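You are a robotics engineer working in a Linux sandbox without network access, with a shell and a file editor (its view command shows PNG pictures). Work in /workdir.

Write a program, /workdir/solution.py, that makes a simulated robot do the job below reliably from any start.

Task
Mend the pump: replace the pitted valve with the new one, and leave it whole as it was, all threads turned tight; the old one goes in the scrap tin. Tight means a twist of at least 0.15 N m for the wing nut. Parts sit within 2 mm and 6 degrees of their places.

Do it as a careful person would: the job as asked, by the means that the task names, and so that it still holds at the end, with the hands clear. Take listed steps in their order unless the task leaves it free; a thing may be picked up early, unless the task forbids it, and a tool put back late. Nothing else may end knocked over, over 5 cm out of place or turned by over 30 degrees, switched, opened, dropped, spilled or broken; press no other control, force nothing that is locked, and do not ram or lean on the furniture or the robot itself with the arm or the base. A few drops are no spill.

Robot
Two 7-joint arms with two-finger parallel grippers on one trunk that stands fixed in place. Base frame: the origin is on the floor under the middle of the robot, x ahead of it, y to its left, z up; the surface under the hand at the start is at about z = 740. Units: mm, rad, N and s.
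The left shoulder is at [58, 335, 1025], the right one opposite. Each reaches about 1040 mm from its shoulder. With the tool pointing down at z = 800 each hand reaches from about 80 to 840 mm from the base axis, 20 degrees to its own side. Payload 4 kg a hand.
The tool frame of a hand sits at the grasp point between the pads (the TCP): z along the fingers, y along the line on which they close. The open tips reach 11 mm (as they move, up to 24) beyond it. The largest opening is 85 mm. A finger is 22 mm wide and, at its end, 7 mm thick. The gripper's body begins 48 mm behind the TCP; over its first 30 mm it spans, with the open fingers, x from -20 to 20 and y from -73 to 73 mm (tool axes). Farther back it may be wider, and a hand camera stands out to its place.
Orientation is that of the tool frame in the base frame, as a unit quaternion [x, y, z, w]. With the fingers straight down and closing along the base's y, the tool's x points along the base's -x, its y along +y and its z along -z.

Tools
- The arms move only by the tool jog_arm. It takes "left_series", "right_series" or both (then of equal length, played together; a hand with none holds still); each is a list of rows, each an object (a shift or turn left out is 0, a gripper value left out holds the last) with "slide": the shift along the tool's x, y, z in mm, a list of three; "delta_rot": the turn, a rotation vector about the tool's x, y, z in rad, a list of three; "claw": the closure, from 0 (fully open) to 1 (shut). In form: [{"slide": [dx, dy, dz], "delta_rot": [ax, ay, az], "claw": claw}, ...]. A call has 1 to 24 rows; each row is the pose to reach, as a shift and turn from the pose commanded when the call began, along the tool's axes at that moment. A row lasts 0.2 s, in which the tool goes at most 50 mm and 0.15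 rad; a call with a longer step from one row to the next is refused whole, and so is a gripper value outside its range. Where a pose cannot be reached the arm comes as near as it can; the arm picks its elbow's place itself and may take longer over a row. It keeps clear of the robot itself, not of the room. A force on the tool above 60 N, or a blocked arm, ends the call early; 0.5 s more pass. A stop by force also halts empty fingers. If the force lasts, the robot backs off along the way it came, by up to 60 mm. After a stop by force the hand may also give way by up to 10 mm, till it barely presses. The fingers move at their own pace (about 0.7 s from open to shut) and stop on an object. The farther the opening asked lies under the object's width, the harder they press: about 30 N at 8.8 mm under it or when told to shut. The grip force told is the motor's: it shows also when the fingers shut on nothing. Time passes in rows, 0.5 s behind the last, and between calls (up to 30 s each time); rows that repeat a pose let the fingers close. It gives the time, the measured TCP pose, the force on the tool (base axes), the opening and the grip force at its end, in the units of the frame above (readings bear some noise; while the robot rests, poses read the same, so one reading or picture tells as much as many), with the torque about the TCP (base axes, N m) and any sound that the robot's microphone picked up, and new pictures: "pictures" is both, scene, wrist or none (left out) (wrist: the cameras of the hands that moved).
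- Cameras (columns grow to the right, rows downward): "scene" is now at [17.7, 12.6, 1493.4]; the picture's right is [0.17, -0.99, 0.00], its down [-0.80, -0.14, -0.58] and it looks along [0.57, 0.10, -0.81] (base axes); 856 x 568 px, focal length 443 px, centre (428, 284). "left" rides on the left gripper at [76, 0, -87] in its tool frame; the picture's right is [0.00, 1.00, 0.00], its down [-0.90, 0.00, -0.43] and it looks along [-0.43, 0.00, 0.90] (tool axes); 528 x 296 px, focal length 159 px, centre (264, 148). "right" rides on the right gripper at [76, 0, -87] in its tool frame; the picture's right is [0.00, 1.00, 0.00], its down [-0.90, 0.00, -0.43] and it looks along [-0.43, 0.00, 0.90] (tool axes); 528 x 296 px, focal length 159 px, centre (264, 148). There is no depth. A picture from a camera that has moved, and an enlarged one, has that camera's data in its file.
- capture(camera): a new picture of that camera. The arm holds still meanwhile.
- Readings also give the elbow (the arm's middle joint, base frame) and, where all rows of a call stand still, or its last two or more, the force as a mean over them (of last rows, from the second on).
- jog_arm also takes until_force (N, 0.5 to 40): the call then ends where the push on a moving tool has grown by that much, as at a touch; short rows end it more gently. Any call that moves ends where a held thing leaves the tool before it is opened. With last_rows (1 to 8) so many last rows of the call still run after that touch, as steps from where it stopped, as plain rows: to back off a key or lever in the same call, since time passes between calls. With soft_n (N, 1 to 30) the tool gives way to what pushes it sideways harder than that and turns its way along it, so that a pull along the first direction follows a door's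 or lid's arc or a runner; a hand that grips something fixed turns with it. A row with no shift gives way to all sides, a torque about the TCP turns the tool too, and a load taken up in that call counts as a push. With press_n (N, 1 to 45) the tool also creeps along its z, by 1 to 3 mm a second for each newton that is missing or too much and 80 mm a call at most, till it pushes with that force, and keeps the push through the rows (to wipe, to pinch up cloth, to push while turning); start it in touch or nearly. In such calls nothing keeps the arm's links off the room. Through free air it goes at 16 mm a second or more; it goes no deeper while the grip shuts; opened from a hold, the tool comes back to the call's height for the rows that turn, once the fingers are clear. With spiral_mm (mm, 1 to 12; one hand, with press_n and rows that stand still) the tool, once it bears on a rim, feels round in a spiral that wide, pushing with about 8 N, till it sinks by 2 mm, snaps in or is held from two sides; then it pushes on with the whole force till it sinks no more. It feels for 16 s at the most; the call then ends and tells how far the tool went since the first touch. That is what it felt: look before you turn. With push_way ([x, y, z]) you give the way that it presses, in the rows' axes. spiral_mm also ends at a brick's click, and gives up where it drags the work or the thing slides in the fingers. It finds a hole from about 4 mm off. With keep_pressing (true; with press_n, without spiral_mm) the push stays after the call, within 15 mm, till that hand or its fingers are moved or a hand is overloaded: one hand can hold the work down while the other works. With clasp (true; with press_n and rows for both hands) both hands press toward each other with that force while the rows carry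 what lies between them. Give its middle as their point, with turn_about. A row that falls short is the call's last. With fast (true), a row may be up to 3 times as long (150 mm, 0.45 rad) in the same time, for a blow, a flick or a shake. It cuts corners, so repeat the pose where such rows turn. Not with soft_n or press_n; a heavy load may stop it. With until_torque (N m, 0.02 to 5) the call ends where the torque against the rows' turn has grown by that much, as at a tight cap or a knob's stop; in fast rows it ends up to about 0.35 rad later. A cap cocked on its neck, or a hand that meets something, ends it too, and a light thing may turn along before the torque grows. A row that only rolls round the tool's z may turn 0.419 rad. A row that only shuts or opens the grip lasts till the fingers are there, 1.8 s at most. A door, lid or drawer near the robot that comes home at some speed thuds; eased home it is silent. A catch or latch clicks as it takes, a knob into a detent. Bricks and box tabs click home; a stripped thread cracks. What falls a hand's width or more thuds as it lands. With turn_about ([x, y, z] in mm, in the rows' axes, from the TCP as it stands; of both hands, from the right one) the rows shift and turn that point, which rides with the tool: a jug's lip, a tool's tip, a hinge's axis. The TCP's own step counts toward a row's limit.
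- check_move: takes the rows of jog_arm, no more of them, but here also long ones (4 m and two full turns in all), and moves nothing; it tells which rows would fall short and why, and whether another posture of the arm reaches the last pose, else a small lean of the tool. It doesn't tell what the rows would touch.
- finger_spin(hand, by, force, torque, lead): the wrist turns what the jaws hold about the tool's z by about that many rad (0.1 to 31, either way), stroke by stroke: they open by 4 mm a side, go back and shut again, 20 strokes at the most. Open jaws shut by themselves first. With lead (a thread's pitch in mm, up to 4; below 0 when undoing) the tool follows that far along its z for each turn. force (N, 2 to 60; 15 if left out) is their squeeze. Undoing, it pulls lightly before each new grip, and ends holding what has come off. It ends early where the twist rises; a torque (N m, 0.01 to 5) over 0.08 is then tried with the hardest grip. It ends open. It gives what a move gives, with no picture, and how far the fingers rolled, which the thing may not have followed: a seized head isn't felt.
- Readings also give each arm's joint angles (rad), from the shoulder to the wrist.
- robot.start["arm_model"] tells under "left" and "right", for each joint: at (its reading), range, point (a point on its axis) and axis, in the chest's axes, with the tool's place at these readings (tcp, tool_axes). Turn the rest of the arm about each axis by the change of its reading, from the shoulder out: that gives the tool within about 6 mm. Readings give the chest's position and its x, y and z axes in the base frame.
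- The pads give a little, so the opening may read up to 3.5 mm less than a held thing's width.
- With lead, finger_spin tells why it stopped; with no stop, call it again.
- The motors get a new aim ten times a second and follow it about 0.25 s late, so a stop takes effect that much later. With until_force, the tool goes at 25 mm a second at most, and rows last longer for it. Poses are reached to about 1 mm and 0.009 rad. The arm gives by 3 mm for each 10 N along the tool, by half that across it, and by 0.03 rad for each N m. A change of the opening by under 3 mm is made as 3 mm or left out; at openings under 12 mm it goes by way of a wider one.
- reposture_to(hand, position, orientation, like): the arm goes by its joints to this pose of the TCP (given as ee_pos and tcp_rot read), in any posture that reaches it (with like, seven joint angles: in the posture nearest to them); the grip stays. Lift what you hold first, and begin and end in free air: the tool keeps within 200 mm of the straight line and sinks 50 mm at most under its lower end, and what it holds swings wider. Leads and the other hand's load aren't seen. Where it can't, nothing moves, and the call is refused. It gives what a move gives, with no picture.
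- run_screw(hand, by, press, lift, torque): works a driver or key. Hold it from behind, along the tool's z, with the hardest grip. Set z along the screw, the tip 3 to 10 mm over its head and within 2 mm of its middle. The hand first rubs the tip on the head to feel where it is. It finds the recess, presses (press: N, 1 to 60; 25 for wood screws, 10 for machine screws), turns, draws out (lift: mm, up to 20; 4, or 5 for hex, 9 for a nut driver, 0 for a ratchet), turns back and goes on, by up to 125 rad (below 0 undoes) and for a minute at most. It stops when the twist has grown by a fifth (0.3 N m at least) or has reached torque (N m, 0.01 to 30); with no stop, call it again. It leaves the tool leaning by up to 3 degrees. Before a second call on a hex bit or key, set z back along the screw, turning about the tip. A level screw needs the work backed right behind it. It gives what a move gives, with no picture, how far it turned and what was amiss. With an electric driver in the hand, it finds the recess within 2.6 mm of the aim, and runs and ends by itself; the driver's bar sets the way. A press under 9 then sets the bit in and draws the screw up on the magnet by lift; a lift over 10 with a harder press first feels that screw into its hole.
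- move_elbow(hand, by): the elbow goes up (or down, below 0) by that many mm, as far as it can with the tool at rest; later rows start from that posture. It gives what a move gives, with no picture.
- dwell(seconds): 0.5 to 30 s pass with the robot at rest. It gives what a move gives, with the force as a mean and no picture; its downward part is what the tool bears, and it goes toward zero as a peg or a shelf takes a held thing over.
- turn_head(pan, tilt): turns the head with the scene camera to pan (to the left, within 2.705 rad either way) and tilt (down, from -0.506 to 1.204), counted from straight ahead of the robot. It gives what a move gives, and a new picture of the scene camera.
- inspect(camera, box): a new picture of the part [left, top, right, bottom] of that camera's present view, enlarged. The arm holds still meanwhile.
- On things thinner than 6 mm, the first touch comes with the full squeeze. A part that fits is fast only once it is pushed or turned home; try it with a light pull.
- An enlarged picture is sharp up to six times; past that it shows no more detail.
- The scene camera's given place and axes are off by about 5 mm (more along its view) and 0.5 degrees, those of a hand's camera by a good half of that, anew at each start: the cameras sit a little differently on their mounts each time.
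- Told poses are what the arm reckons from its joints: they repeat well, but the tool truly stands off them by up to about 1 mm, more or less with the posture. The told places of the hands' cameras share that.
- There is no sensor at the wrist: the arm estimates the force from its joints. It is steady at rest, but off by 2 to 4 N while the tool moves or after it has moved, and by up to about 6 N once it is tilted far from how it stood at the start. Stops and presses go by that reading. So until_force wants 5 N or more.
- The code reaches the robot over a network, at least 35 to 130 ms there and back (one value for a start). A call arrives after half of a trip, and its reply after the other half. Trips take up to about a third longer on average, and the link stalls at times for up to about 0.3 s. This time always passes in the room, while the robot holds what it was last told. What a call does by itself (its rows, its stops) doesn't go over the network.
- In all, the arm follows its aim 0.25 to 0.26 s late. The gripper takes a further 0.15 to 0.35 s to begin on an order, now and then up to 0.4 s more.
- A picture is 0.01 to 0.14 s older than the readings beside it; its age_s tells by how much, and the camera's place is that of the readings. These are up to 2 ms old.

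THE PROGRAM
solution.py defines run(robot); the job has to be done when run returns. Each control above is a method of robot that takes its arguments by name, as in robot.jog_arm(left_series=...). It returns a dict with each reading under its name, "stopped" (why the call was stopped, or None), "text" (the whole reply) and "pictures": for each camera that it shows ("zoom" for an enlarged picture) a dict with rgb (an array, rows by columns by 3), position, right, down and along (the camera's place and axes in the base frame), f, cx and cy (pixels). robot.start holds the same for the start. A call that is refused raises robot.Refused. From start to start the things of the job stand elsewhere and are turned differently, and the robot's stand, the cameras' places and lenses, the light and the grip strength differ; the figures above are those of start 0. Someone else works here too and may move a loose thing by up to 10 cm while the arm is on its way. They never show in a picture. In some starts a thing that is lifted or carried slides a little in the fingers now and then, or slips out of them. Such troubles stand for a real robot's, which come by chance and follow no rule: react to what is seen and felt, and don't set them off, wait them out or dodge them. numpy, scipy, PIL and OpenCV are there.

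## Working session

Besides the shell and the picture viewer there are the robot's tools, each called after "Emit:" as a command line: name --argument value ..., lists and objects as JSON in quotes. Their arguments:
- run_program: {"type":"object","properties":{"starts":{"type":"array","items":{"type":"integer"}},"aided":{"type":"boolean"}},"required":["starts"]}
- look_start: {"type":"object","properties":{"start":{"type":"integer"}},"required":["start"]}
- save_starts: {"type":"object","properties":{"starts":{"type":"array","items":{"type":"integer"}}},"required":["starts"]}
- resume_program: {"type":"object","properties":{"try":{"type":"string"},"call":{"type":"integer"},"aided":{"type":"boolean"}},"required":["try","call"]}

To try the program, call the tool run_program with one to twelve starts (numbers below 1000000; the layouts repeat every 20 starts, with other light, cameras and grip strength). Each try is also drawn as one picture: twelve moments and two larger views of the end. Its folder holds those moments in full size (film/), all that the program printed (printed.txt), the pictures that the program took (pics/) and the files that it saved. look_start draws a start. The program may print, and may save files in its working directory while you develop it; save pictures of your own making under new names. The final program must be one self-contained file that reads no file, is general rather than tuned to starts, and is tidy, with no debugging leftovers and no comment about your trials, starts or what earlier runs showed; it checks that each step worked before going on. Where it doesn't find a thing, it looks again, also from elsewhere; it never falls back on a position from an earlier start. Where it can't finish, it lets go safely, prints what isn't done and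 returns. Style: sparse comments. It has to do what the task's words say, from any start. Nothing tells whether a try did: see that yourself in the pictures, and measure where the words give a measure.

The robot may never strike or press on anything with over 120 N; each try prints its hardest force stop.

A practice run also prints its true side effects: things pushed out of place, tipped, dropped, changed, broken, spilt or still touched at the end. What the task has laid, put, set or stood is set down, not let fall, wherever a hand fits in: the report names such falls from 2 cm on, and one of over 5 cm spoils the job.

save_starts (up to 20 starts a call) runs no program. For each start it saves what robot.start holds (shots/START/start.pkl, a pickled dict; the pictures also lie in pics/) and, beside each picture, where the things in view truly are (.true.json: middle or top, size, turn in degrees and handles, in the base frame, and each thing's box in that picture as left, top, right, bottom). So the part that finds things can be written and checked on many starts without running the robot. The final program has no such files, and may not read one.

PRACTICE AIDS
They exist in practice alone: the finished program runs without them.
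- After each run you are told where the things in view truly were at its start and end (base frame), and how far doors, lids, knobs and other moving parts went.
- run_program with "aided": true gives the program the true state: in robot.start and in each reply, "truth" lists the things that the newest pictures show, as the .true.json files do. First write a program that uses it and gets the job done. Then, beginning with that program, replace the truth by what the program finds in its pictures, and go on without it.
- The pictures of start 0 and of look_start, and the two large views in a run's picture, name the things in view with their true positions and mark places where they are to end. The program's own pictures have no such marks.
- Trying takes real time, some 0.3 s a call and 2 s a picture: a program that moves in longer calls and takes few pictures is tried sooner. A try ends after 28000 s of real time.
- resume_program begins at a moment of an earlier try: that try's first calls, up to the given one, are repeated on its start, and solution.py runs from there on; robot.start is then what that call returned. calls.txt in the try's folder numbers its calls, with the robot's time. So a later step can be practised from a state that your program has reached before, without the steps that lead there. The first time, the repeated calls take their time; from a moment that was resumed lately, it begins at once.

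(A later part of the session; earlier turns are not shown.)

```bash
cd /workdir; cat dev/p2_vision.py dev/p2b_things.py
```

```text
# ---------------------------------------------------------------- fitting shapes to pictures

FAINT = 0.9


def camera_of(picture):
    axes = np.column_stack([picture[k] for k in ('right', 'down', 'along')])
    return pose(picture['position'], Rotation.from_matrix(axes).as_rotvec())


def gradients(image):
    """Colour gradient as (doubled-angle vector, energy)."""
    image = cv2.GaussianBlur(image, (0, 0), 1.0)
    gx, gy = (cv2.Sobel(image, cv2.CV_32F, *d, scale=1 / 8) for d in ((1, 0), (0, 1)))
    xx, yy, xy = (gx * gx).sum(2), (gy * gy).sum(2), (gx * gy).sum(2)
    return np.dstack([xx - yy, 2 * xy, xx + yy])


class Shot:
    """A picture with its camera, and the bodies known to stand in the way."""

    def __init__(self, picture, camera, screens=()):
        self.rgb = np.ascontiguousarray(picture['rgb'])
        self.f, self.centre = picture['f'], np.array([picture['cx'], picture['cy']]) - 0.5
        self.camera, self.screens = camera, list(screens)
        self.size = np.array(self.rgb.shape[1::-1])
        self.lab = cv2.cvtColor(self.rgb.astype(np.float32) / 255, cv2.COLOR_RGB2Lab)
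        r, g, b = np.log(cv2.GaussianBlur(self.rgb, (0, 0), 0.8) + np.float32(8)).transpose(2, 0, 1)
        light = np.exp((r + g + b) / 3)
        self.hues = r - g, g - b, light * min(1.0, 150 / np.percentile(light, 90))
        self.tensor = gradients(self.lab)

    @property
    def eye(self):
        return self.camera[:3, 3]

    def project(self, points):
        P = apply(inv(self.camera), points)
        return self.centre + self.f * P[..., :2] / np.maximum(P[..., 2:], 1)

    def on_level(self, pixels, z):
        xy = (np.asarray(pixels, float) - self.centre) / self.f
        ray = np.concatenate([xy, np.ones_like(xy[..., :1])], -1) @ self.camera[:3, :3].T
        return self.eye + ray * (z - self.eye[2]) / ray[..., 2:]

    def sample(self, image, points):
        uv = self.project(points).astype(np.float32).reshape(-1, np.shape(points)[-2], 2)
        return cv2.remap(image.astype(np.float32), uv, None, cv2.INTER_LINEAR).reshape(np.shape(points)[:-1])

    def scale(self, point):
        """Pixels for each mm at this point."""
        return self.f / max(apply(inv(self.camera), point)[2], 1)

    def busy(self):
        """From 0 on plain surfaces to 1 on edges."""
        return self.tensor[..., 2] / (self.tensor[..., 2] + (3 * FAINT) ** 2)

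    def outline(self, body, M, others=(), spacing=5.0):
        """Visible edge points of the body at M: in space, in the picture, and their normals there."""
        body = placed(body, M)
        step = spacing / self.scale(M[:3, 3])
        found = [(shape.edges(apply(inv(L), self.eye), step), L) for shape, L in body]
        P = np.vstack([apply(L, e[:, :3]) for e, L in found])
        T = np.vstack([e[:, 3:] @ L[:3, :3].T for e, L in found])
        uv = self.project(P)
        along = self.project(P + 0.1 * T) - uv
        keep = (uv > 3).all(1) & (uv < self.size - 4).all(1)
        keep &= np.linalg.norm(along, axis=1) > 0.03 * self.scale(M[:3, 3])
        keep[keep] = ~hidden(P[keep], self.eye, body, -0.15)
        keep[keep] = ~hidden(P[keep], self.eye, self.screens + list(others), 0.8)
        return P[keep], uv[keep], unit(along[keep]) @ [[0, 1], [-1, 0]]

    def bears_out(self, uv, normals):
        """Share of these edge points that the picture shows."""
        if len(uv) < 15:
            return 0.0
        offset, clarity = self.edges_near(uv, normals, 2.5)
        return float((clarity * np.exp(-(offset / 2) ** 2)).mean())

    def edges_near(self, uv, normals, span):
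        """For each point, the offset along its normal to the likeliest edge, and that edge's clarity."""
        offsets = np.arange(-span - 1, span + 1.01, 0.5)
        at = (uv[:, None] + offsets[:, None] * normals[:, None]).astype(np.float32)
        t = cv2.remap(self.tensor, at[..., 0], at[..., 1], cv2.INTER_LINEAR)
        across = (t[..., :2] * doubled(normals)[:, None]).sum(2)
        height = np.sqrt(np.maximum(across + t[..., 2], 0) / 2)
        peak = (height[:, 1:-1] >= height[:, :-2]) & (height[:, 1:-1] > height[:, 2:])
        clarity = (across / (t[..., 2] + FAINT ** 2))[:, 1:-1]
        merit = peak * np.maximum(clarity, 0) * height[:, 1:-1] ** 0.3 * np.exp(-(offsets[1:-1] / span) ** 2)
        rows, k = np.arange(len(uv)), merit.argmax(1)
        a, b, c = (height[rows, k + i] for i in range(3))
        fine = np.clip(0.25 * (a - c) / np.minimum(a - 2 * b + c, -1e-6), -0.25, 0.25)
        return offsets[k + 1] + fine, np.maximum(clarity[rows, k], 0) * (merit[rows, k] > 0)


def doubled(normals):
    return np.column_stack([normals[:, 0] ** 2 - normals[:, 1] ** 2, 2 * normals[:, 0] * normals[:, 1]])


def agreement(body, M, shot, others=()):
    return shot.bears_out(*shot.outline(body, M, others)[1:])


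def shows_through(body, M, shot, others):
    """How well the picture shows the edges of other things that the body would hide."""
    P, uv, normals = shot.outline(placed(others, inv(M)), M)
    behind = hidden(P, shot.eye, placed(body, M), -1.0)
    return shot.bears_out(uv[behind], normals[behind])


def refine(body, M, shot, frame, slack, others=(), spans=(8, 5, 3, 2)):
    """Draws the body onto the picture's edges. slack: its play along and about the frame's axes."""
    slack, x, back = np.maximum(np.array(slack, float), 1e-5), np.zeros(6), inv(frame)

    def moved(x):
        return frame @ pose(x[:3], x[3:]) @ back

    for span in spans:
        P, uv, normals = shot.outline(body, moved(x) @ M, others)
        if len(P) < 8:
            break
        offset, clarity = shot.edges_near(uv, normals, span)
        P = apply(inv(moved(x)), P)
        J = np.column_stack([((shot.project(apply(moved(x + d), P)) - uv) * normals).sum(1) / d.sum()
                             for d in np.diag([1e-2] * 3 + [1e-4] * 3)])
        change = np.zeros(6)
        for _ in range(4):
            w = 0.2 * clarity ** 2 / (1 + ((J @ change - offset) / (0.4 * span)) ** 2)
            change = np.linalg.solve(J.T * w @ J + np.diag(slack ** -2), J.T * w @ offset - x / slack ** 2)
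        x = x + change
    return moved(x) @ M


def search(body, guesses, shot, radius, others=(), keep=3, weight=1.0):
    """Slides each guessed pose over its level by up to radius; gives the best matches."""
    scale = shot.scale(guesses[0][:3, 3])
    cell = max(1, int(round(max(0.6, radius / 28) * scale)))
    energy = shot.tensor[..., 2] + 3 * cv2.GaussianBlur(shot.tensor[..., 2], (0, 0), 1.5 * cell) + (1.5 * FAINT) ** 2
    field = shot.tensor[..., :2] * (weight / energy)[..., None]
    field = cv2.resize(field, None, fx=1 / cell, fy=1 / cell, interpolation=cv2.INTER_AREA)
    n = int(radius * scale / cell) + 1
    field = np.pad(cv2.GaussianBlur(field, (0, 0), 0.7), ((n, n + 1), (n, n + 1), (0, 0)))
    windows = np.lib.stride_tricks.sliding_window_view(field, (2 * n + 1, 2 * n + 1), axis=(0, 1))
    found = []
    for M in guesses:
        P, uv, normals = shot.outline(body, M, others, spacing=3.0 * cell)
        if len(P) < 12:
            continue
        u, v = ((uv + 0.5) / cell).astype(int).T
        score = np.einsum('nc,ncij->ij', doubled(normals).astype(np.float32), windows[v, u]) / (len(P) + 10)
        dv, du = np.unravel_index(score.argmax(), score.shape)
        middle = P.mean(0)
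        goal = shot.on_level(shot.project(middle) + cell * np.array([du - n, dv - n]), middle[2])
        found.append((score.max(), pose(goal - middle) @ M))
    return [M for _, M in sorted(found, key=lambda f: -f[0])[:keep]]


# ---------------------------------------------------------------- finding things

# Tints are tests on log(red / green), log(green / blue) and brightness.
def brass(rg, gb, light):
    return gb > 0.6


def copper(rg, gb, light):
    return (rg > 0.25) & (gb > 0.28)


def teal(rg, gb, light):
    return rg < -0.2


def blue(rg, gb, light):
    return gb < -0.1


def black(rg, gb, light):
    return (light < 115) & (abs(rg) < 0.14) & (abs(gb) < 0.18)


def cloud(body):
    return np.vstack([apply(L, shape.edges(np.array(eye), 4.0)[:, :3])
                      for shape, L in body for eye in ((900, 0, 0), (0, 900, 0))])


def tipped(angles):
    return [pitch(np.radians(a)) @ spin(np.radians(b)) for a, b in angles]


def silhouette(shot, points, margin):
    mask = np.zeros(shot.rgb.shape[:2], np.uint8)
    hull = cv2.convexHull(shot.project(points).astype(np.int32))
    if margin:
        cv2.polylines(mask, [hull], True, 1, int(2 * margin * shot.scale(points[0])) + 2)
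    return cv2.fillConvexPoly(mask, hull, 1) > 0


class Thing:
    """period: the turn after which it looks the same, 0 if round. lies: (tilt, roll) of the ways it lies toppled.
    share: how much of it shows its tint. rise: how far it may stand off the level where it is sought."""

    def __init__(self, name, body, tint, period=0.0, lies=(), share=0.2, rise=8):
        self.name, self.body, self.tint = name, body, tint
        self.period, self.share, self.rise = period, share, rise
        self.rests, self.tumbles = [HERE] + tipped(lies), []
        self.points = self.focus = cloud(body)
        self.middle = np.array([0, 0, self.points[:, 2].max() / 2])
        self.size = np.linalg.norm(self.points - self.middle, axis=1).max()
        self.pose, self.seated = None, False

    @property
    def centre(self):
        return apply(self.pose, self.middle)

    def bottom(self, M):
        return apply(M, self.points)[:, 2].min()

    def resting(self, turn, floor):
        """The pose with this turn that stands on the given point."""
        return pose(floor - np.append(apply(turn, self.middle)[:2], self.bottom(turn))) @ turn

    def guesses(self, rest, shot, point, level):
        """Poses at all headings that rest on a level, on the line of sight through a point."""
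        M = self.resting(rest, (0, 0, level))
        at = pose(shot.on_level(shot.project(point), apply(M, self.middle)[2]) * (1, 1, 0))
        period = self.period if rest is HERE else 2 * PI
        return [at @ spin(a) @ M for a in np.arange(0, period + 1e-6, np.clip(5 / self.size, 0.12, 0.22))]

    def tinted(self, shot, mask):
        return self.tint(*(hue[mask] for hue in shot.hues)).sum() / max(mask.sum(), 1)

    def score(self, M, shot, others):
        P, uv, normals = shot.outline(self.body, M, others)
        if len(P) < 15:
            return 0.0
        length = 5 * len(P) / shot.scale(M[:3, 3])
        support = min(self.tinted(shot, silhouette(shot, P, 0)) / self.share, length / (4 * self.size), 1)
        return shot.bears_out(uv, normals) * support

    def fit(self, M, shot, others, slack):
        spans = [span for span in (12, 8, 5) if span < 4 * shot.scale(M[:3, 3])] + [4, 3, 2]
        M = refine(self.body, M, shot, pose(apply(M, self.middle)), slack, others, spans)
        return self.score(M, shot, others), M

    def follow(self, shot, radius, others, slack):
        """Best score and pose near the one that it had."""
        return best([self.fit(M, shot, others, slack)
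                     for M in [self.pose] + search(self.body, [self.pose], shot, radius, others)])

    def emphasis(self, shot, point, others):
        """Weights for a search: edges count near the tint, unless known things explain them."""
        reach = np.ones((int(5 * shot.scale(point)) | 1,) * 2)
        weight = 0.3 + 0.7 * cv2.dilate(self.tint(*shot.hues).astype(np.float32), reach)
        if others:
            for u, v in shot.outline(placed(others, pose(-point)), pose(point), spacing=3)[1]:
                cv2.circle(weight, (round(u), round(v)), 3, 0.2, -1)
        return weight if self.share > 0.1 else 1.0

    def match(self, shot, point, radius, others, levels, any_way=False):
        """Best score and pose with its middle seen near a point. Unlikely poses score less."""
        weight = self.emphasis(shot, point, others)
        fits = [(0.0, HERE)]
        for (k, rest), level in product(enumerate(self.rests + self.tumbles * any_way), levels):
            sway = 0.2 if k else 0
            for M in search(self.body, self.guesses(rest, shot, point, level), shot, radius, others, 3, weight):
                score, M = self.fit(M, shot, others, (8, 8, self.rise, sway, sway, 0.2))
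                sunk = max(min(levels) - 5 - self.bottom(M), 0)
                if not k or tilt(M) > 0.12:
                    fits.append((score - 0.04 * (k >= len(self.rests)) - 0.02 * sunk, M))
        return best(fits)

    def seeds(self, shot, interest, level):
        """Where its middle would be at each peak of a picture of interest, the highest first."""
        extent = self.size * shot.scale(shot.on_level(shot.size / 2, level))
        interest = cv2.GaussianBlur(interest.astype(np.float32), (0, 0), 0.4 * extent)
        v, u = np.nonzero((interest >= cv2.dilate(interest, np.ones((int(extent) | 1,) * 2))) & (interest > 0.02))
        order = np.argsort(-interest[v, u])
        return shot.on_level(np.column_stack([u, v])[order], level + self.middle[2])

    def sightings(self, shot, near, others, most=12):
        """Poses anywhere in the picture that the thing may have, the likeliest first."""
        tinted = cv2.dilate(self.tint(*shot.hues).astype(np.float32), np.ones((3, 3)))
        seeds = self.seeds(shot, tinted * shot.busy(), near[2])
        seeds = sorted(seeds[~hidden(seeds, shot.eye, shot.screens + others, 1.0)], key=lambda seed: gap(seed, near))
        found = [self.match(shot, seed, 0.7 * self.size, others, [near[2]]) for seed in seeds[:most]]

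        def doubt(score, M):
            P = apply(M, self.points)
            beside = silhouette(shot, P, 0.4 * self.size) & ~silhouette(shot, P, 0)
            return gap(M[:3, 3], near) / 2000 + 0.6 * self.tinted(shot, beside) - score

        return sorted((fit for fit in found if fit[0] > 0.3), key=lambda fit: doubt(*fit))


class Grasp(namedtuple('Grasp', 'height depth width')):
    """The pads hold a part at a height along its axis, and their tips reach deeper by depth."""

    @property
    def tcp(self):
        return self.height + fingertip(self.width) - self.depth


class Part(Thing):
    """seat: its pose in the pump. grasp, side: how it is taken when it stands and when it lies."""

    def __init__(self, name, body, tint, seat, grasp, side=None, period=0.0, lies=()):
        super().__init__(name, body, tint, period, lies)
        self.seat, self.seated = seat, True
        self.threaded, self.undone = body is NUT, 0.0
        self.grasp, self.side = Grasp(*grasp), side and Grasp(*side)
        tilts = (20, 45, 70) if not side else (30, 60, 90, 120) if period else (30, 60, 90, 120, 150, 179)
        self.tumbles = tipped((a, b) for a in tilts for b in ((0, 45, 90, 135) if period else (0,)))

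    @property
    def lying(self):
        return self.side is not None and tilt(self.pose) > 0.7

    def score(self, M, shot, others):
        if any(shape is self.body[0][0] and np.linalg.norm((L - M)[:3, 3]) < 12 for shape, L in others):
            return 0.0
        score = super().score(M, shot, others)
        if score > 0.35 and others:
            score -= max(shows_through(self.body, M, shot, others) - 0.25, 0)
        return score


def best(fits):
    return max(fits, key=lambda fit: fit[0])


CELL = 4


def free_floor(shot, middle):
    """Points of a grid on the board's level, and how far the bare board stretches round each."""
    x, y = np.mgrid[-260:261:CELL, -340:341:CELL]
    grid = np.dstack([x, y, 0 * x]) + middle
    rg, gb, light = (shot.sample(hue, grid) for hue in shot.hues)
    bare = (rg > -0.03) & (rg < 0.3) & (gb > 0.12) & (gb < 0.55) & (light > 80)
    if bare.any():
        bare &= (rg < np.median(rg[bare]) + 0.1) & (abs(gb - np.median(gb[bare]) - 0.03) < 0.17)
    bare &= shot.sample(shot.busy(), grid) < 0.6
    _, patches, stats, _ = cv2.connectedComponentsWithStats((~bare).astype(np.uint8))
    bare |= stats[patches, cv2.CC_STAT_AREA] < 4
    return grid, CELL * cv2.distanceTransform(np.pad(bare, 1).astype(np.uint8), cv2.DIST_L2, 5)[1:-1, 1:-1]


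def room_for(points, room):
    """The least room under an outline that is laid on each point of the grid."""
    footprint = np.zeros((121, 121), np.uint8)
    cv2.fillConvexPoly(footprint, cv2.convexHull(np.round(points[:, 1::-1] / CELL + 60).astype(np.int32)), 1)
    return cv2.erode(room, footprint)
```

```bash
cd /workdir; cat dev/p3_hand.py
```

```text
# ---------------------------------------------------------------- the arms

REACH = 730
WRIST = 309.5


class Trouble(Exception):
    """A step did not work out."""


def tool(at, yaw, lean=0.0):
    """Fingers down, turned by yaw; a lean above 0 lifts the camera and tips the wrist toward the yaw's heading."""
    return pose(at) @ spin(yaw) @ pitch(PI + lean)


def righting(hold):
    """The lean at which a part that is held so stands upright."""
    return np.arctan2(hold[0, 2], -hold[2, 2])


def row(step, width=None):
    out = {'slide': step[:3, 3].tolist(), 'delta_rot': rotvec(step).tolist()}
    return out if width is None else {**out, 'claw': 1 - width / 85}


def around(middle, half):
    return middle + half * np.vstack([np.eye(3), -np.eye(3)])


def zoom(robot, name, camera, lens, points):
    """Enlarges the part of the camera's view that holds these points."""
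    P = apply(inv(camera), points)
    size = np.array(lens['rgb'].shape[1::-1])
    uv = size / 2 + lens['f'] * P[:, :2] / np.maximum(P[:, 2:], 10)
    low, high = uv.min(0), uv.max(0)
    half = size / 2 * np.clip(((high - low) / size).max(), 1 / 6, 1)
    middle = np.clip((low + high) / 2, half, size - half)
    return robot.inspect(camera=name, box=[int(round(v)) for v in (*(middle - half), *(middle + half))])['pictures']['zoom']


class Hand:
    def __init__(self, robot, side):
        self.robot, self.side, self.sign = robot, side, 1 if side == 'left' else -1
        self.shoulder = np.array(robot.start['chest position']) + (58, 335 * self.sign, 0)
        self.home = np.array([480.0, 470 * self.sign, 1000])
        self.mid_yaw, self.across = 2.65 * self.sign, PI / 2 * self.sign
        self.read(robot.start)
        self.aim = self.at
        self.lens = robot.start['pictures'][side]
        self.mount = inv(self.at) @ camera_of(self.lens)
        self.calibrated = False
        self.part, self.hold, self.span, self.square = None, HERE, 0.0, False

    def read(self, reply):
        def value(name):
            return reply[f'{self.side}_{name}']
        self.at = pose(value('ee_pos'), Rotation.from_quat(value('tcp_rot')).as_rotvec())
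        self.width, self.squeeze, self.twist = value('gripper_width'), value('grasp_force'), value('moment')[2]
        self.joints, self.stopped = np.array(value('joint angles')), reply['stopped']

    @property
    def place(self):
        return self.aim[:3, 3].copy()

    @property
    def yaw(self):
        return self.wound(heading(self.aim[:3, 1]) - PI / 2)

    @property
    def lean(self):
        return np.arctan2(self.aim[2, 0], -self.aim[2, 2])

    @property
    def away(self):
        return gap(self.place, self.home) > 10

    def wound(self, yaw):
        """The same heading, counted within the wrist's range."""
        return self.mid_yaw + wrap(yaw - self.mid_yaw)

    def can_turn_to(self, yaw):
        return -0.2 <= yaw * self.sign <= 5.4

    def yaws(self, lean=0.0, first=0.0):
        """Headings all round, but none at which the hand would point back at the robot."""
        every = self.wound(first + np.arange(16) * PI / 8)
        return [yaw for yaw in every if self.can_turn_to(yaw) and np.cos(yaw) * np.sin(lean) < 0.25]

    def stretch(self, T):
        """Spare reach at this tool pose."""
        return REACH - np.linalg.norm(apply(T, (0, 0, -WRIST)) - self.shoulder)

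    def way_up(self, at, top):
        """Straight up from a point as far as the arm reaches, then on toward the shoulder."""
        out, span = (at - self.shoulder) * (1, 1, 0), gap(at, self.shoulder)
        ceiling = self.shoulder[2] - WRIST + np.sqrt(max(REACH ** 2 - span ** 2, 0))
        spare = np.sqrt(REACH ** 2 - (top + WRIST - self.shoulder[2]) ** 2) - span
        return [np.append(at[:2], max(at[2], min(top, ceiling))), np.append(at[:2], top) + unit(out) * min(spare, 0)]

    def play(self, rows, touching=False, **options):
        """Runs the rows. Their base, the commanded pose, is never told, so it is tracked here."""
        self.read(self.robot.jog_arm(**{self.side + '_series': rows}, **options))
        last = rows[-1]
        self.aim = self.aim @ pose(last.get('slide', (0, 0, 0)), last.get('delta_rot', (0, 0, 0)))
        off = inv(self.aim) @ self.at
        if self.stopped or (not touching and np.linalg.norm(off[:3, 3]) > 3):
            self.aim = self.at
        elif not touching:
            trust = min(0.2 + np.linalg.norm(last.get('slide', 0)) / 400, 0.7)
            self.aim = self.aim @ pose(trust * off[:3, 3], 0.25 * rotvec(off))
        self.square &= abs(self.width - self.span) < 4
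        if self.part and (self.width < 1 or 'left the tool' in str(self.stopped)):
            part, self.part = self.part, None
            raise Trouble(f'the {part.name} slipped out of the fingers')
        return not self.stopped

    def reposture(self, at, yaw):
        """Goes to a pose with the elbow up, where every joint has room."""
        out = heading(at - self.shoulder)
        like = [-self.sign * out, 0.4, 0, 1.5, 0, 1.25, float(np.clip(PI - self.sign * (yaw - out), -2.9, 2.9))]
        turn = Rotation.from_matrix(tool(at, yaw)[:3, :3]).as_quat()
        try:
            self.read(self.robot.reposture_to(hand=self.side, position=at.tolist(), orientation=turn.tolist(), like=like))
        except self.robot.Refused:
            return
        self.aim = self.at

    def lift_elbow(self):
        if abs(self.joints[2]) > 0.8:
            self.read(self.robot.move_elbow(hand=self.side, by=200))
            self.aim = self.at

    @property
    def cramped(self):
        return self.joints[1] < 0 or abs(self.joints[[0, 2, 4]]).max() > 2.2

    def reaches(self, at, yaw, lean, top):
        """Whether the arm gets to a leaning pose by way of a height."""
        high = self.way_up(at, top)[1]
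        path = [tool(self.place + (high - self.place) * k, self.yaw + (yaw - self.yaw) * k)
                for k in np.linspace(0.2, 1, 5)]
        path += [tool(high, yaw, lean / 2), tool(high, yaw, lean), tool(at, yaw, lean)]
        reply = self.robot.check_move(**{self.side + '_series': [row(inv(self.aim) @ T) for T in path]})
        return 'fall short' not in reply['text']

    def trace(self, path, width=None, **options):
        return all(self.play([row(inv(self.aim) @ T, width) for T in path[k:k + 22]], **options)
                   for k in range(0, len(path), 22))

    def go(self, at=None, yaw=None, lean=None, width=None, step=40, **options):
        start = np.array([*self.place, self.yaw, self.lean])
        end = np.array([*(start[:3] if at is None else at), start[3] if yaw is None else yaw,
                        start[4] if lean is None else lean])
        n = int(max(np.linalg.norm((end - start)[:3]) / step, np.hypot(*(end - start)[3:]) / 0.13)) + 1
        return self.trace([tool(s[:3], *s[3:]) for s in np.linspace(start, end, n + 1)[1:]], width, **options)

    def move(self, at=None, yaw=None, lean=None, width=None):
        """A move through free air."""
        through = self.go(at, yaw, lean, width, step=25 if self.part else 40)
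        if not through or (at is not None and np.linalg.norm(self.at[:3, 3] - at) > 8):
            raise Trouble(f'the {self.side} arm did not get through')

    def feel(self, at, enough=0.0, force=6, step=5):
        """Goes toward a point till it meets something, and gives the way left. A stop counts once it repeats."""
        way = unit(at - self.place)
        left = (at - self.at[:3, 3]) @ way
        for _ in range(4):
            through = self.go(at, step=step, until_force=force, touching=True)
            before, left = left, (at - self.at[:3, 3]) @ way
            if through or left < enough or before - left < 1:
                break
        return left

    def roll(self, angle, step=0.4, **options):
        """Turns anticlockwise, seen from above, about the tool's own axis."""
        turns = np.linspace(0, angle, int(abs(angle) / step) + 2)[1:]
        return self.play([{'delta_rot': [0, 0, -a]} for a in turns], touching=True, **options)

    def swing(self, angle, point, **options):
        """Turns about the upright through a point."""
        turns = np.linspace(0, angle, int(abs(angle) / 0.14) + 2)[1:]
        return self.trace([pose(point) @ spin(a) @ pose(-point) @ self.aim for a in turns], touching=True, **options)

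    def grip(self, width):
        self.play([{'claw': 1 - width / 85}], touching=True)

    def clasp(self, part, square):
        """Notes that the part is held. A square grip centres it and sets it parallel to the pads."""
        hold = inv(self.at) @ part.pose
        if square:
            turn = pitch(PI - righting(hold))
            turn = turn @ spin(round(heading((inv(turn) @ hold)[:3, 0]) / (PI / 2)) * PI / 2)
            hold = pose(apply(hold, part.middle) * (1, 0, 1)) @ turn @ pose(-part.middle)
        self.part, self.hold, self.span, self.square = part, hold, self.width, square
        part.pose, part.seated, part.threaded = None, False, False

    def release(self):
        part, self.part = self.part, None
        part.pose = self.at @ self.hold
        self.grip(min(self.width + PLAY, 85))

    def look(self, points, past_part=True):
        picture = zoom(self.robot, self.side, self.at @ self.mount, self.lens, points)
        screens = pads(self.width) + knuckles(self.width)
        if self.part and past_part:
            screens += placed(self.part.body, self.hold)
        return Shot(picture, self.at @ self.mount, placed(screens, self.at))

    def calibrate(self):
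        """Finds how the camera sits on its mount, from the open fingers."""
        body, others = pads(self.width), knuckles(self.width)
        shot = self.look(apply(self.at, [(11, y * (self.width / 2 + 14), z) for y in (-1, 1) for z in (-20, 20)]))
        shot.screens = []
        fits = [(0.0, HERE)]
        for M in search(body, [self.at @ shift(z=z) for z in (-5, 0, 5)], shot, 10, placed(others, self.at)):
            M = refine(body, M, shot, shot.camera, (5, 5, 5, 0.005, 0.005, 0.005), placed(others, M), (10, 7, 5, 3, 2, 2))
            fits.append((agreement(body, M, shot, placed(others, M)), M))
        score, M = best(fits)
        if score > 0.55:
            self.mount, self.calibrated = inv(M) @ shot.camera, True

    def check_hold(self):
        """Finds how a part in a square grip sits in the fingers now."""
        part, M = self.part, self.at @ self.hold
        shot = self.look(apply(M, part.points * 1.15), past_part=False)
        frame = self.at @ shift(*apply(self.hold, part.middle))

        def fit(M, tip):
            slack = (4, 0.4, 4, 0.004, tip, 0.1 if part.period else 0.004)
            M = refine(part.body, M, shot, frame, slack, spans=(12, 8, 5, 3, 2))
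            return agreement(part.body, M, shot), M

        def moved(x, z, a):
            return frame @ shift(x, 0, z) @ pitch(a) @ inv(frame) @ M

        twists = (-0.3, -0.15, 0, 0.15, 0.3) if part.body is NUT else (0,)
        score, found = best([fit(moved(0, z, 0) @ spin(a), 0.003) for z in (0, 3) for a in twists])
        askew = [fit(found, 0.2)]
        if score < 0.6:
            askew += [fit(moved(x, z, a), 0.2) for x in (-4, 0, 4) for z in (0, 6, 12)
                      for a in (-0.4, -0.2, 0, 0.2, 0.4)]
        if best(askew)[0] > score + 0.04:
            score, found = best(askew)
        self.square = score > 0.4
        if self.square:
            self.hold = inv(self.at) @ found
        return self.square
```

```bash
cd /workdir; sed -n 1,420p dev/p4_job.py
```

```text
# ---------------------------------------------------------------- the job

BOARD = 755.0
TRAVEL = 185
THREAD = 1.25 / (2 * PI)
SEEN, LIKELY, SURE = 0.45, 0.5, 0.62
TIGHT = 0.75  # as read, which includes the wrist's own friction
SLANT = -PI / 4
LEANS = (0, 0.35, 0.7, -0.35, -0.55, SLANT)
NUT_OPENING = 44

# Only a square pick fixes how the part sits in the fingers; any other just fetches it out of a corner.
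# The fingers may be stopped short of their goal by a rim beside the part.
Pick = namedtuple('Pick', 'at yaw lean width opening square short')


def upright(hold):
    return abs(righting(hold)) < 0.2


def rightable(hold):
    return -0.6 < righting(hold) < 1.35


def standing_lean(hold):
    return float(np.clip(righting(hold), -0.6, 1.15))


class Job:
    def __init__(self, robot):
        self.robot = robot
        self.hands = [Hand(robot, 'left'), Hand(robot, 'right')]
        self.nuts = [Part(f'{side} wing nut', NUT, brass, shift(0, y, 114) @ spin(PI / 2), (6.5, 3.8, 15.9),
                          (17, 4, 34), PI, [(119, 90), (90, 90)]) for side, y in zip(('left', 'right'), STUDS)]
        self.bar = Part('clamp bar', BAR, black, shift(z=104) @ spin(PI / 2), (6, 3.6, 21.9), period=PI)
        self.vessel = Part('air vessel', VESSEL, copper, shift(z=56), (22, 8.5, 36), (22, 9.7, 36), lies=[(95, 0)])
        self.old, self.new = (Part(name, VALVE, tint, shift(z=43), (28, 5.8, 12), (15.5, 7, 26), 0, [(111, 0), (68, 0)])
                              for name, tint in (('pitted valve', teal), ('new valve', brass)))
        self.new.seated = False
        self.parts = self.nuts + [self.bar, self.vessel, self.old, self.new]
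        self.pump = Thing('pump', PUMP + PISTON, copper, 2 * PI, share=0.03, rise=1.5)
        self.pump.focus = np.array([(x, y, z) for x in (-35, 35) for y in (-52, 52) for z in (30, 125)])
        self.tin = Thing('scrap tin', TIN, blue, PI, share=0.5, rise=0)
        self.middle = np.array([570, 0, BOARD])
        self.scene_error = np.zeros(3)
        self.first_table = self.first_board = None
        self.bad_spots, self.bad_picks, self.troubled = [], [], False

    # ------------------------------------------------------------ what is where

    @property
    def holder(self):
        return next((hand for hand in self.hands if hand.part), None)

    @property
    def floor(self):
        return self.middle[2]

    def reseat(self):
        """Keeps the pump's body and the parts in it in step."""
        self.pump.body = PUMP + [piece for part in self.parts if part.seated for piece in placed(part.body, part.seat)]
        for part in self.parts:
            if part.seated and self.pump.pose is not None:
                part.pose = self.pump.pose @ part.seat

    def note(self, thing, M):
        thing.pose = M
        if thing is self.pump:
            self.reseat()
        elif thing in self.parts:
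            off = inv(self.pump.pose @ thing.seat) @ M
            thing.seated = (np.hypot(*off[:2, 3]) < 3 and -3 < off[2, 3] < (12 if thing in self.nuts else 3)
                            and tilt(off) < 0.15 and (thing is not self.bar or abs(off[1, 0]) < 0.1))

    def others(self, thing):
        bodies = [(part.body, part.pose) for part in self.parts
                  if part is not thing and not (thing is self.pump and part.seated)]
        bodies.append((PISTON if thing is self.pump else PUMP + PISTON, self.pump.pose))
        return [piece for body, M in bodies if M is not None for piece in placed(body, M)]

    def obstacles(self, but=None):
        return np.vstack([apply(thing.pose, thing.points) for thing in self.parts + [self.pump, self.tin]
                          if thing is not but and thing.pose is not None])

    def levels(self, thing):
        """Heights on which the thing may rest about where it is: the pump, its plate, the board or the table."""
        if thing not in self.parts:
            return [self.floor]
        if thing.centre[2] > self.floor + 45:
            return thing.bottom(thing.pose) + np.array([-20, 0, 12, 28])
        off_plate = (abs(apply(inv(self.pump.pose), thing.centre)[:2] - (30, 0)) - (85, 70)).max()
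        return self.floor + np.array([10] if off_plate < -15 else [0, 10] if off_plate < 25 else [0, -13])

    def overview(self, middle, half):
        lens = self.robot.start['pictures']['scene']
        corners = middle + np.array([(x * half[0], y * half[1], 0) for x in (-1, 1) for y in (-1, 1)])
        picture = zoom(self.robot, 'scene', camera_of(lens), lens, corners)
        return Shot(picture, pose(-self.scene_error) @ camera_of(picture))

    def table_view(self):
        self.withdraw()
        return self.overview(np.array([570, 0, BOARD]), (280, 420))

    def board_view(self):
        return self.overview(self.middle, (200, 330))

    def examine(self, hand, thing, radius, any_way=False):
        """Best score and pose about where the thing should be."""
        self.reseat()
        sway = 0.1 if tilt(thing.pose) > 0.12 else 0
        if not sway:
            thing.pose = pose(thing.pose[:3, 3]) @ spin(heading(thing.pose[:3, 0]))
        focus = apply(thing.pose, thing.focus)
        shot, others = hand.look(np.vstack([focus + d for d in around(0, radius)])), self.others(thing)
        slack = (4, 4, min(thing.rise, 2), sway, sway, 0.1 if thing.period or sway else 0)
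        score, M = thing.follow(shot, radius, others, slack)
        if score < SURE and (thing.period or not thing.seated):
            return best([(score, M), thing.match(shot, thing.centre, radius + 10, others, self.levels(thing), any_way)])
        return score, M

    def see(self, hand, thing, radius=8):
        """Corrects the thing's pose, if it is still about there."""
        score, M = self.examine(hand, thing, radius)
        if score > SEEN or (thing is self.pump and score > 0.35 and gap(M[:3, 3], thing.pose[:3, 3]) < 4):
            self.note(thing, M)
            return True
        thing.seated = False
        return False

    def hover(self, point, *goals, yaw=0.0):
        """Brings a hand over a point, short of the cards behind the board. A held part is kept out of the view."""
        over = np.array([min(point[0], self.middle[0] + 170), point[1], self.floor + TRAVEL])
        hand = self.holder or self.hand_for(over, *goals)
        yaw = hand.across if yaw is None else yaw
        aside = apply(spin(yaw), (0, 45 if hand.part else 0, 0))
        over += min(aside, -aside, key=lambda d: gap(over + d, hand.shoulder))
        self.travel(hand, hand.way_up(over, over[2])[1], yaw, None if hand.part else 56)
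        return hand

    def hover_over(self, thing, *goals, yaw=None):
        if thing is self.pump:
            return self.hover(thing.pose[:3, 3], *goals, yaw=yaw)
        return self.hover(thing.centre, *goals)

    def visit(self, thing, *goals, yaw=None):
        """Brings a hand over a thing, wherever it has got to, and sees it from there."""
        for lost in (thing.pose is None, True):
            if lost:
                self.find(thing)
            hand = self.hover_over(thing, *goals, yaw=yaw)
            if self.see(hand, thing, 15):
                return hand
        raise Trouble(f'the {thing.name} is not to be made out')

    # ------------------------------------------------------------ searching

    def changes(self, part):
        """Poses of a part in its seat, and on the board or the pump where its tint has newly turned up."""
        shot = self.table_view()
        changed = np.linalg.norm(cv2.GaussianBlur(shot.lab - self.first_table.lab, (0, 0), 1.0), axis=2) > 8
        changed &= part.tint(*shot.hues)
        for other in self.parts:
            for M in (self.pump.pose @ other.seat, None if other is part else other.pose):
                if M is not None:
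                    changed &= ~silhouette(shot, apply(M, other.points), 4)
        seat = self.pump.pose @ part.seat
        seeds = [seed for seed in part.seeds(shot, changed, self.floor)
                 if -230 < seed[0] - self.middle[0] < 310 and abs(seed[1]) < 560][:4]
        raised = [shot.on_level(shot.project(seed), seat[2, 3] + part.middle[2] + 15) for seed in seeds]
        seeds += [seed for seed in raised if gap(seed, self.pump.pose[:3, 3]) < 65]
        return [seat] + [pose(seed - part.middle) for seed in seeds]

    def likenesses(self, thing, shot, near, most):
        """Poses on or by the board that look like the thing. Farther out stand other fittings."""
        found = thing.sightings(shot, near, self.others(thing), 3 * most)
        return [M for _, M in found if thing not in self.parts or abs(M[1, 3] - self.middle[1]) < 300][:most]

    def clues(self, thing):
        """Lists of poses that the thing may have, from ever more places."""
        if thing in self.parts:
            yield self.changes(thing)
        yield self.likenesses(thing, self.table_view(), self.middle, 4)
        for x, y in ((130, 0), (60, 160), (60, -160), (-90, 100), (-90, -100), (190, 160), (190, -160)):
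            near = self.middle + (x, y, 0)
            yield self.likenesses(thing, self.hover(near).look(around(near, 140)), near, 2)

    def find(self, thing):
        thing.pose, thing.seated = thing.pose if thing is self.pump else None, False
        fits = [(0.0, HERE)]
        for clues in self.clues(thing):
            for M in clues:
                if thing in self.parts or best(fits)[0] < SURE:
                    fits.append(self.follow_up(thing, M))
            if best(fits)[0] > LIKELY:
                break
        if best(fits)[0] < SEEN:
            raise Trouble(f'the {thing.name} is not to be found')
        self.note(thing, best(fits)[1])

    def follow_up(self, thing, clue):
        """Looks at a clue from close by. A place where the fingers got nothing stays in doubt."""
        last, thing.pose = thing.pose, clue
        try:
            score, M = self.examine(self.hover_over(thing), thing, 18, any_way=True)
        except Trouble:
            score, M = 0.0, clue
        thing.pose = last
        return min(score, LIKELY) if self.failures(apply(M, thing.middle)) > 1 else score, M

    def failures(self, point):
        return sum(gap(pick.at, point) < 30 for pick in self.bad_picks)

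    def survey(self):
        for hand in self.hands:
            for k in range(3):
                if not hand.calibrated:
                    hand.reposture(hand.home, (0.6 + 0.9 * k) * hand.sign)
                    hand.move(hand.home, width=85 - 15 * k)
                    hand.calibrate()
        self.reseat()
        self.visit(self.pump)
        self.middle = self.pump.pose[:3, 3].copy()
        self.first_table, self.first_board = self.table_view(), self.board_view()
        shot = self.first_board
        score, M = self.pump.follow(shot, 25, self.others(self.pump), (8, 8, 0, 0, 0, 0.02))
        if score > 0.4:
            self.scene_error += M[:3, 3] - self.middle
            shot.camera = pose(self.middle - M[:3, 3]) @ shot.camera
        for thing in (self.tin, self.new):
            found = thing.sightings(shot, self.middle, self.others(thing))
            thing.pose = found[0][1] if found else None
        self.visit(self.new)

    # ------------------------------------------------------------ getting about

    def hand_for(self, *points):
        """The hand that reaches all the points best, or else the first of them."""
        def spare(hand):
            return min(hand.stretch(tool(point, 0)) for point in points)
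        if max(map(spare, self.hands)) < 0:
            points = points[:1]
        return max(self.hands, key=lambda hand: spare(hand) + 25 * (spare(hand) > 10 and hand.away))

    def rise(self, hand):
        for point in hand.way_up(hand.place, self.floor + TRAVEL):
            if point[2] > hand.place[2] + 2:
                hand.move(point)
        if abs(hand.lean) > 0.3:
            hand.move(lean=0)
        if hand.cramped:
            hand.move(hand.way_up(hand.place, self.floor + TRAVEL + 70)[1])
            hand.reposture(hand.place, hand.yaw)
        hand.lift_elbow()

    def withdraw(self, but=None):
        for hand in self.hands:
            if hand is not but and hand.away:
                self.rise(hand)
                hand.move(hand.home, 0.6 * hand.sign)

    def travel(self, hand, at, yaw, width=None, lean=0.0):
        """Up, across at a safe height, and down to a point."""
        self.withdraw(but=hand)
        if gap(at, hand.place) > 15 or abs(yaw - hand.yaw) > 0.2 or abs(lean - hand.lean) > 0.2:
            self.rise(hand)
            low, high = hand.way_up(at, self.floor + TRAVEL)
            hand.move(high, yaw, 0, width)
            if abs(lean) > 0.2:
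                hand.move(lean=lean)
            elif gap(low, high) > 2:
                hand.move(low)
            if np.linalg.norm(hand.place - at) < 2:
                return
        hand.move(at, yaw, lean, width)

    # ------------------------------------------------------------ taking

    def picks(self, hand, part):
        """All ways to take a loose part, each with how awkward it is."""
        M, points = part.pose, apply(part.pose, part.points)
        first = heading(M[:3, 0] if part.period and not part.lying else M[:3, 2])
        liked = 0.0 if part.centre[0] > self.middle[0] + 60 else hand.across
        for lean, (play, shy) in product(LEANS, ((PLAY, 0), (6, 0), (6, 0.5), (6, 0.95))):
            for yaw in hand.yaws(lean, first):
                frame = tool(part.centre, yaw, lean)
                closing, hold = abs(frame[:3, 1] @ M[:3, :3]), inv(frame) @ M
                square = closing[2] < 0.25 and (not part.period or closing[0 if part.lying else 1] > 0.95)
                if square:
                    height, depth, width = part.side if part.lying else part.grasp
                    contact = apply(M, (0, 0, height))
                    steps = 0 if part is self.old else (not upright(hold)) + (not rightable(hold))
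                    cost = 10 * closing[2] + 10 * steps
                elif part is self.bar and closing[0] > 0.25:
                    continue
                else:
                    x, y, _ = apply(inv(frame), points).T
                    y = y[abs(x) < 11]
                    depth, width, contact = 8, np.ptp(y), apply(frame, (0, (y.max() + y.min()) / 2, 0))
                    cost = 28 + 3 * abs(np.sin(2 * (yaw - first)))
                # The pads' lowest corner is drawn in toward the contact till it clears the floor.
                corner = np.array([-8 * np.sign(lean), 0, depth])
                under = -frame[2, :3] @ corner
                spare = min(under, contact[2] - points[:, 2].min() - 0.7)
                if spare > 1 and width + play < 85:
                    at = contact + frame[:3, :3] @ ((spare / under - 1) * corner + (0, 0, depth - fingertip(width)))
                    cost += abs(yaw - liked) + 8 * abs(lean) + 12 * shy ** 2 + 0.6 * (PLAY - play)
                    yield cost, Pick(at, yaw, lean, width, width + play, square, shy * spare)

    def surroundings(self, part):
        """Points of all that stands round a part, and how far back the foot of the cards may be."""
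        points = np.vstack([self.obstacles(but=part) - (0, 0, z) for z in (0, 15, 30, 60)])
        cards = max(apply(part.pose, part.points)[:, 0].max() + 3, self.middle[0] + 240)
        return points[points[:, 2] > part.bottom(part.pose) + 1], cards

    def choose(self, hand, part, picks):
        """The easiest pick that has room and is in reach, if any. Those like a failed one come last."""
        (points, cards), rated = self.surroundings(part), []
        for cost, pick in sorted(picks, key=lambda p: p[0]):
            T, blocks = shift(z=pick.short) @ tool(*pick[:3]), gripper(pick.width, pick.opening)
            if hand.stretch(T) > 0 and sum(rating < cost - 6 for rating, _ in rated) < 6:
                x, _, z = apply(T, skeleton(blocks)).T
                room = min(clearance(T, blocks, points), (cards + 0.3 * (z - z.min()) - x).min(), 12)
                failed = sum(gap(pick.at, bad.at) < 15 and abs(wrap(pick.yaw - bad.yaw, PI)) < 0.5
                             for bad in self.bad_picks)
                if room > 0.8 and failed < 2:
                    rated.append((cost - room / 2 + 6 * (room < 2.5) + 12 * failed, pick))
        return next((pick for _, pick in sorted(rated, key=lambda r: r[0])
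                     if not pick.lean or hand.reaches(*pick[:3], self.floor + TRAVEL)), None)

    def best_pick(self, hand, part):
        if part.seated:
            yaw, width = hand.wound(heading(self.pump.pose[:3, 0]) + hand.across), part.grasp.width
            return Pick(apply(part.pose, (0, 0, part.grasp.tcp)), yaw, 0.0, width, width + PLAY, True, 0)
        pick = self.choose(hand, part, self.picks(hand, part))
        if not pick:
            self.rake(hand, part)
            raise Trouble(f'the {part.name} had to be dragged into the open')
        return pick

    def rake(self, hand, part):
        """Drags a part that the fingers cannot get round away from its surroundings, under their shut tips."""
        points = apply(part.pose, part.points)
        top = np.append(part.centre[:2], points[:, 2].max())
        tips = [(apply(tool(top, yaw, lean), (0, 0, -fingertip(0))), yaw, lean)
                for lean in LEANS for yaw in hand.yaws(lean)]
        pick = self.choose(hand, part, [(8 * abs(lean) + abs(yaw) / 2, Pick(at, yaw, lean, 0, 0, False, 0))
                                        for at, yaw, lean in tips])
        if not pick:
            raise Trouble(f'the fingers cannot get at the {part.name}')
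        around_it, cards = self.surroundings(part)
        tree = KDTree(around_it[:, :2])

        def room(way):
            shifted = [points + k * way for k in (0.2, 0.5, 1)]
            return sum(min(tree.query(P[:, :2])[0].min(), cards - P[:, 0].max(), 30) for P in shifted)

        way = max((apply(spin(a), (25, 0, 0)) for a in np.arange(16) * PI / 8), key=room)
        self.approach(hand, pick)
        hand.feel(pick.at - (0, 0, 20))
        hand.go(hand.place + way, step=4, touching=True, press_n=8)
        hand.aim = hand.at
        self.rise(hand)

    def take(self, part, *goals):
        """Gets the part into a hand, if it can be into one that also reaches the goals."""
        if self.holder:
            return self.holder
        hand = None if part.seated else self.visit(part, *goals)
        if part.seated:
            hand = self.visit(self.pump, *goals)
        if part.seated and part in self.nuts:
            self.unscrew(hand, part)
        else:
            self.close_on(hand, part)
        self.lift(hand)
        return hand

    def lift(self, hand):
        start, part = hand.place, hand.part
        if hand.feel(start + (0, 0, 25), force=15) > 5 and hand.stopped and part:
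            hand.go(start, step=5, touching=True)
            hand.release()
            raise Trouble(f'the {part.name} does not come up')
        self.rise(hand)

    def approach(self, hand, pick):
        height = max(pick.at[2] + 35, self.floor + 85)
        self.travel(hand, np.append(pick.at[:2], height), pick.yaw, pick.opening, pick.lean)

    def close_on(self, hand, part):
        self.approach(hand, self.best_pick(hand, part))
        if not self.see(hand, part):
            raise Trouble(f'the {part.name} is not where it was')
        pick = self.best_pick(hand, part)
        self.approach(hand, pick)
        try:
            self.grip(hand, part, pick.at, pick.width, pick.square, max(pick.short + 1, 5 if part.lying else 2))
        except Trouble:
            self.bad_picks.append(pick)
            if self.failures(part.centre) == 2 and not part.seated:
                part.pose = None
            raise
        hand.clasp(part, pick.square)

    def grip(self, hand, part, at, width, square=True, short=2):
        if hand.feel(at, enough=short) > short:
            raise Trouble(f'something is in the way of the fingers at the {part.name}')
        hand.grip(0)
        self.check_width(hand, part, width, square)

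    def check_width(self, hand, part, width, square=True):
        if not (width - 3.5 < hand.width < width + 3 if square else 1.5 < hand.width < width + 6):
            raise Trouble(f'the fingers did not close on the {part.name}')

    # ------------------------------------------------------------ setting down

    def free_spot(self, hand, lean, hold, reached_by):
        """A point of the bare board, and a yaw, that leave room for the part and the gripper."""
        part, blocks, points = hand.part, gripper(hand.span, hand.span + PLAY), self.obstacles()
        held = np.vstack([apply(hold, part.points), skeleton(blocks)])
```

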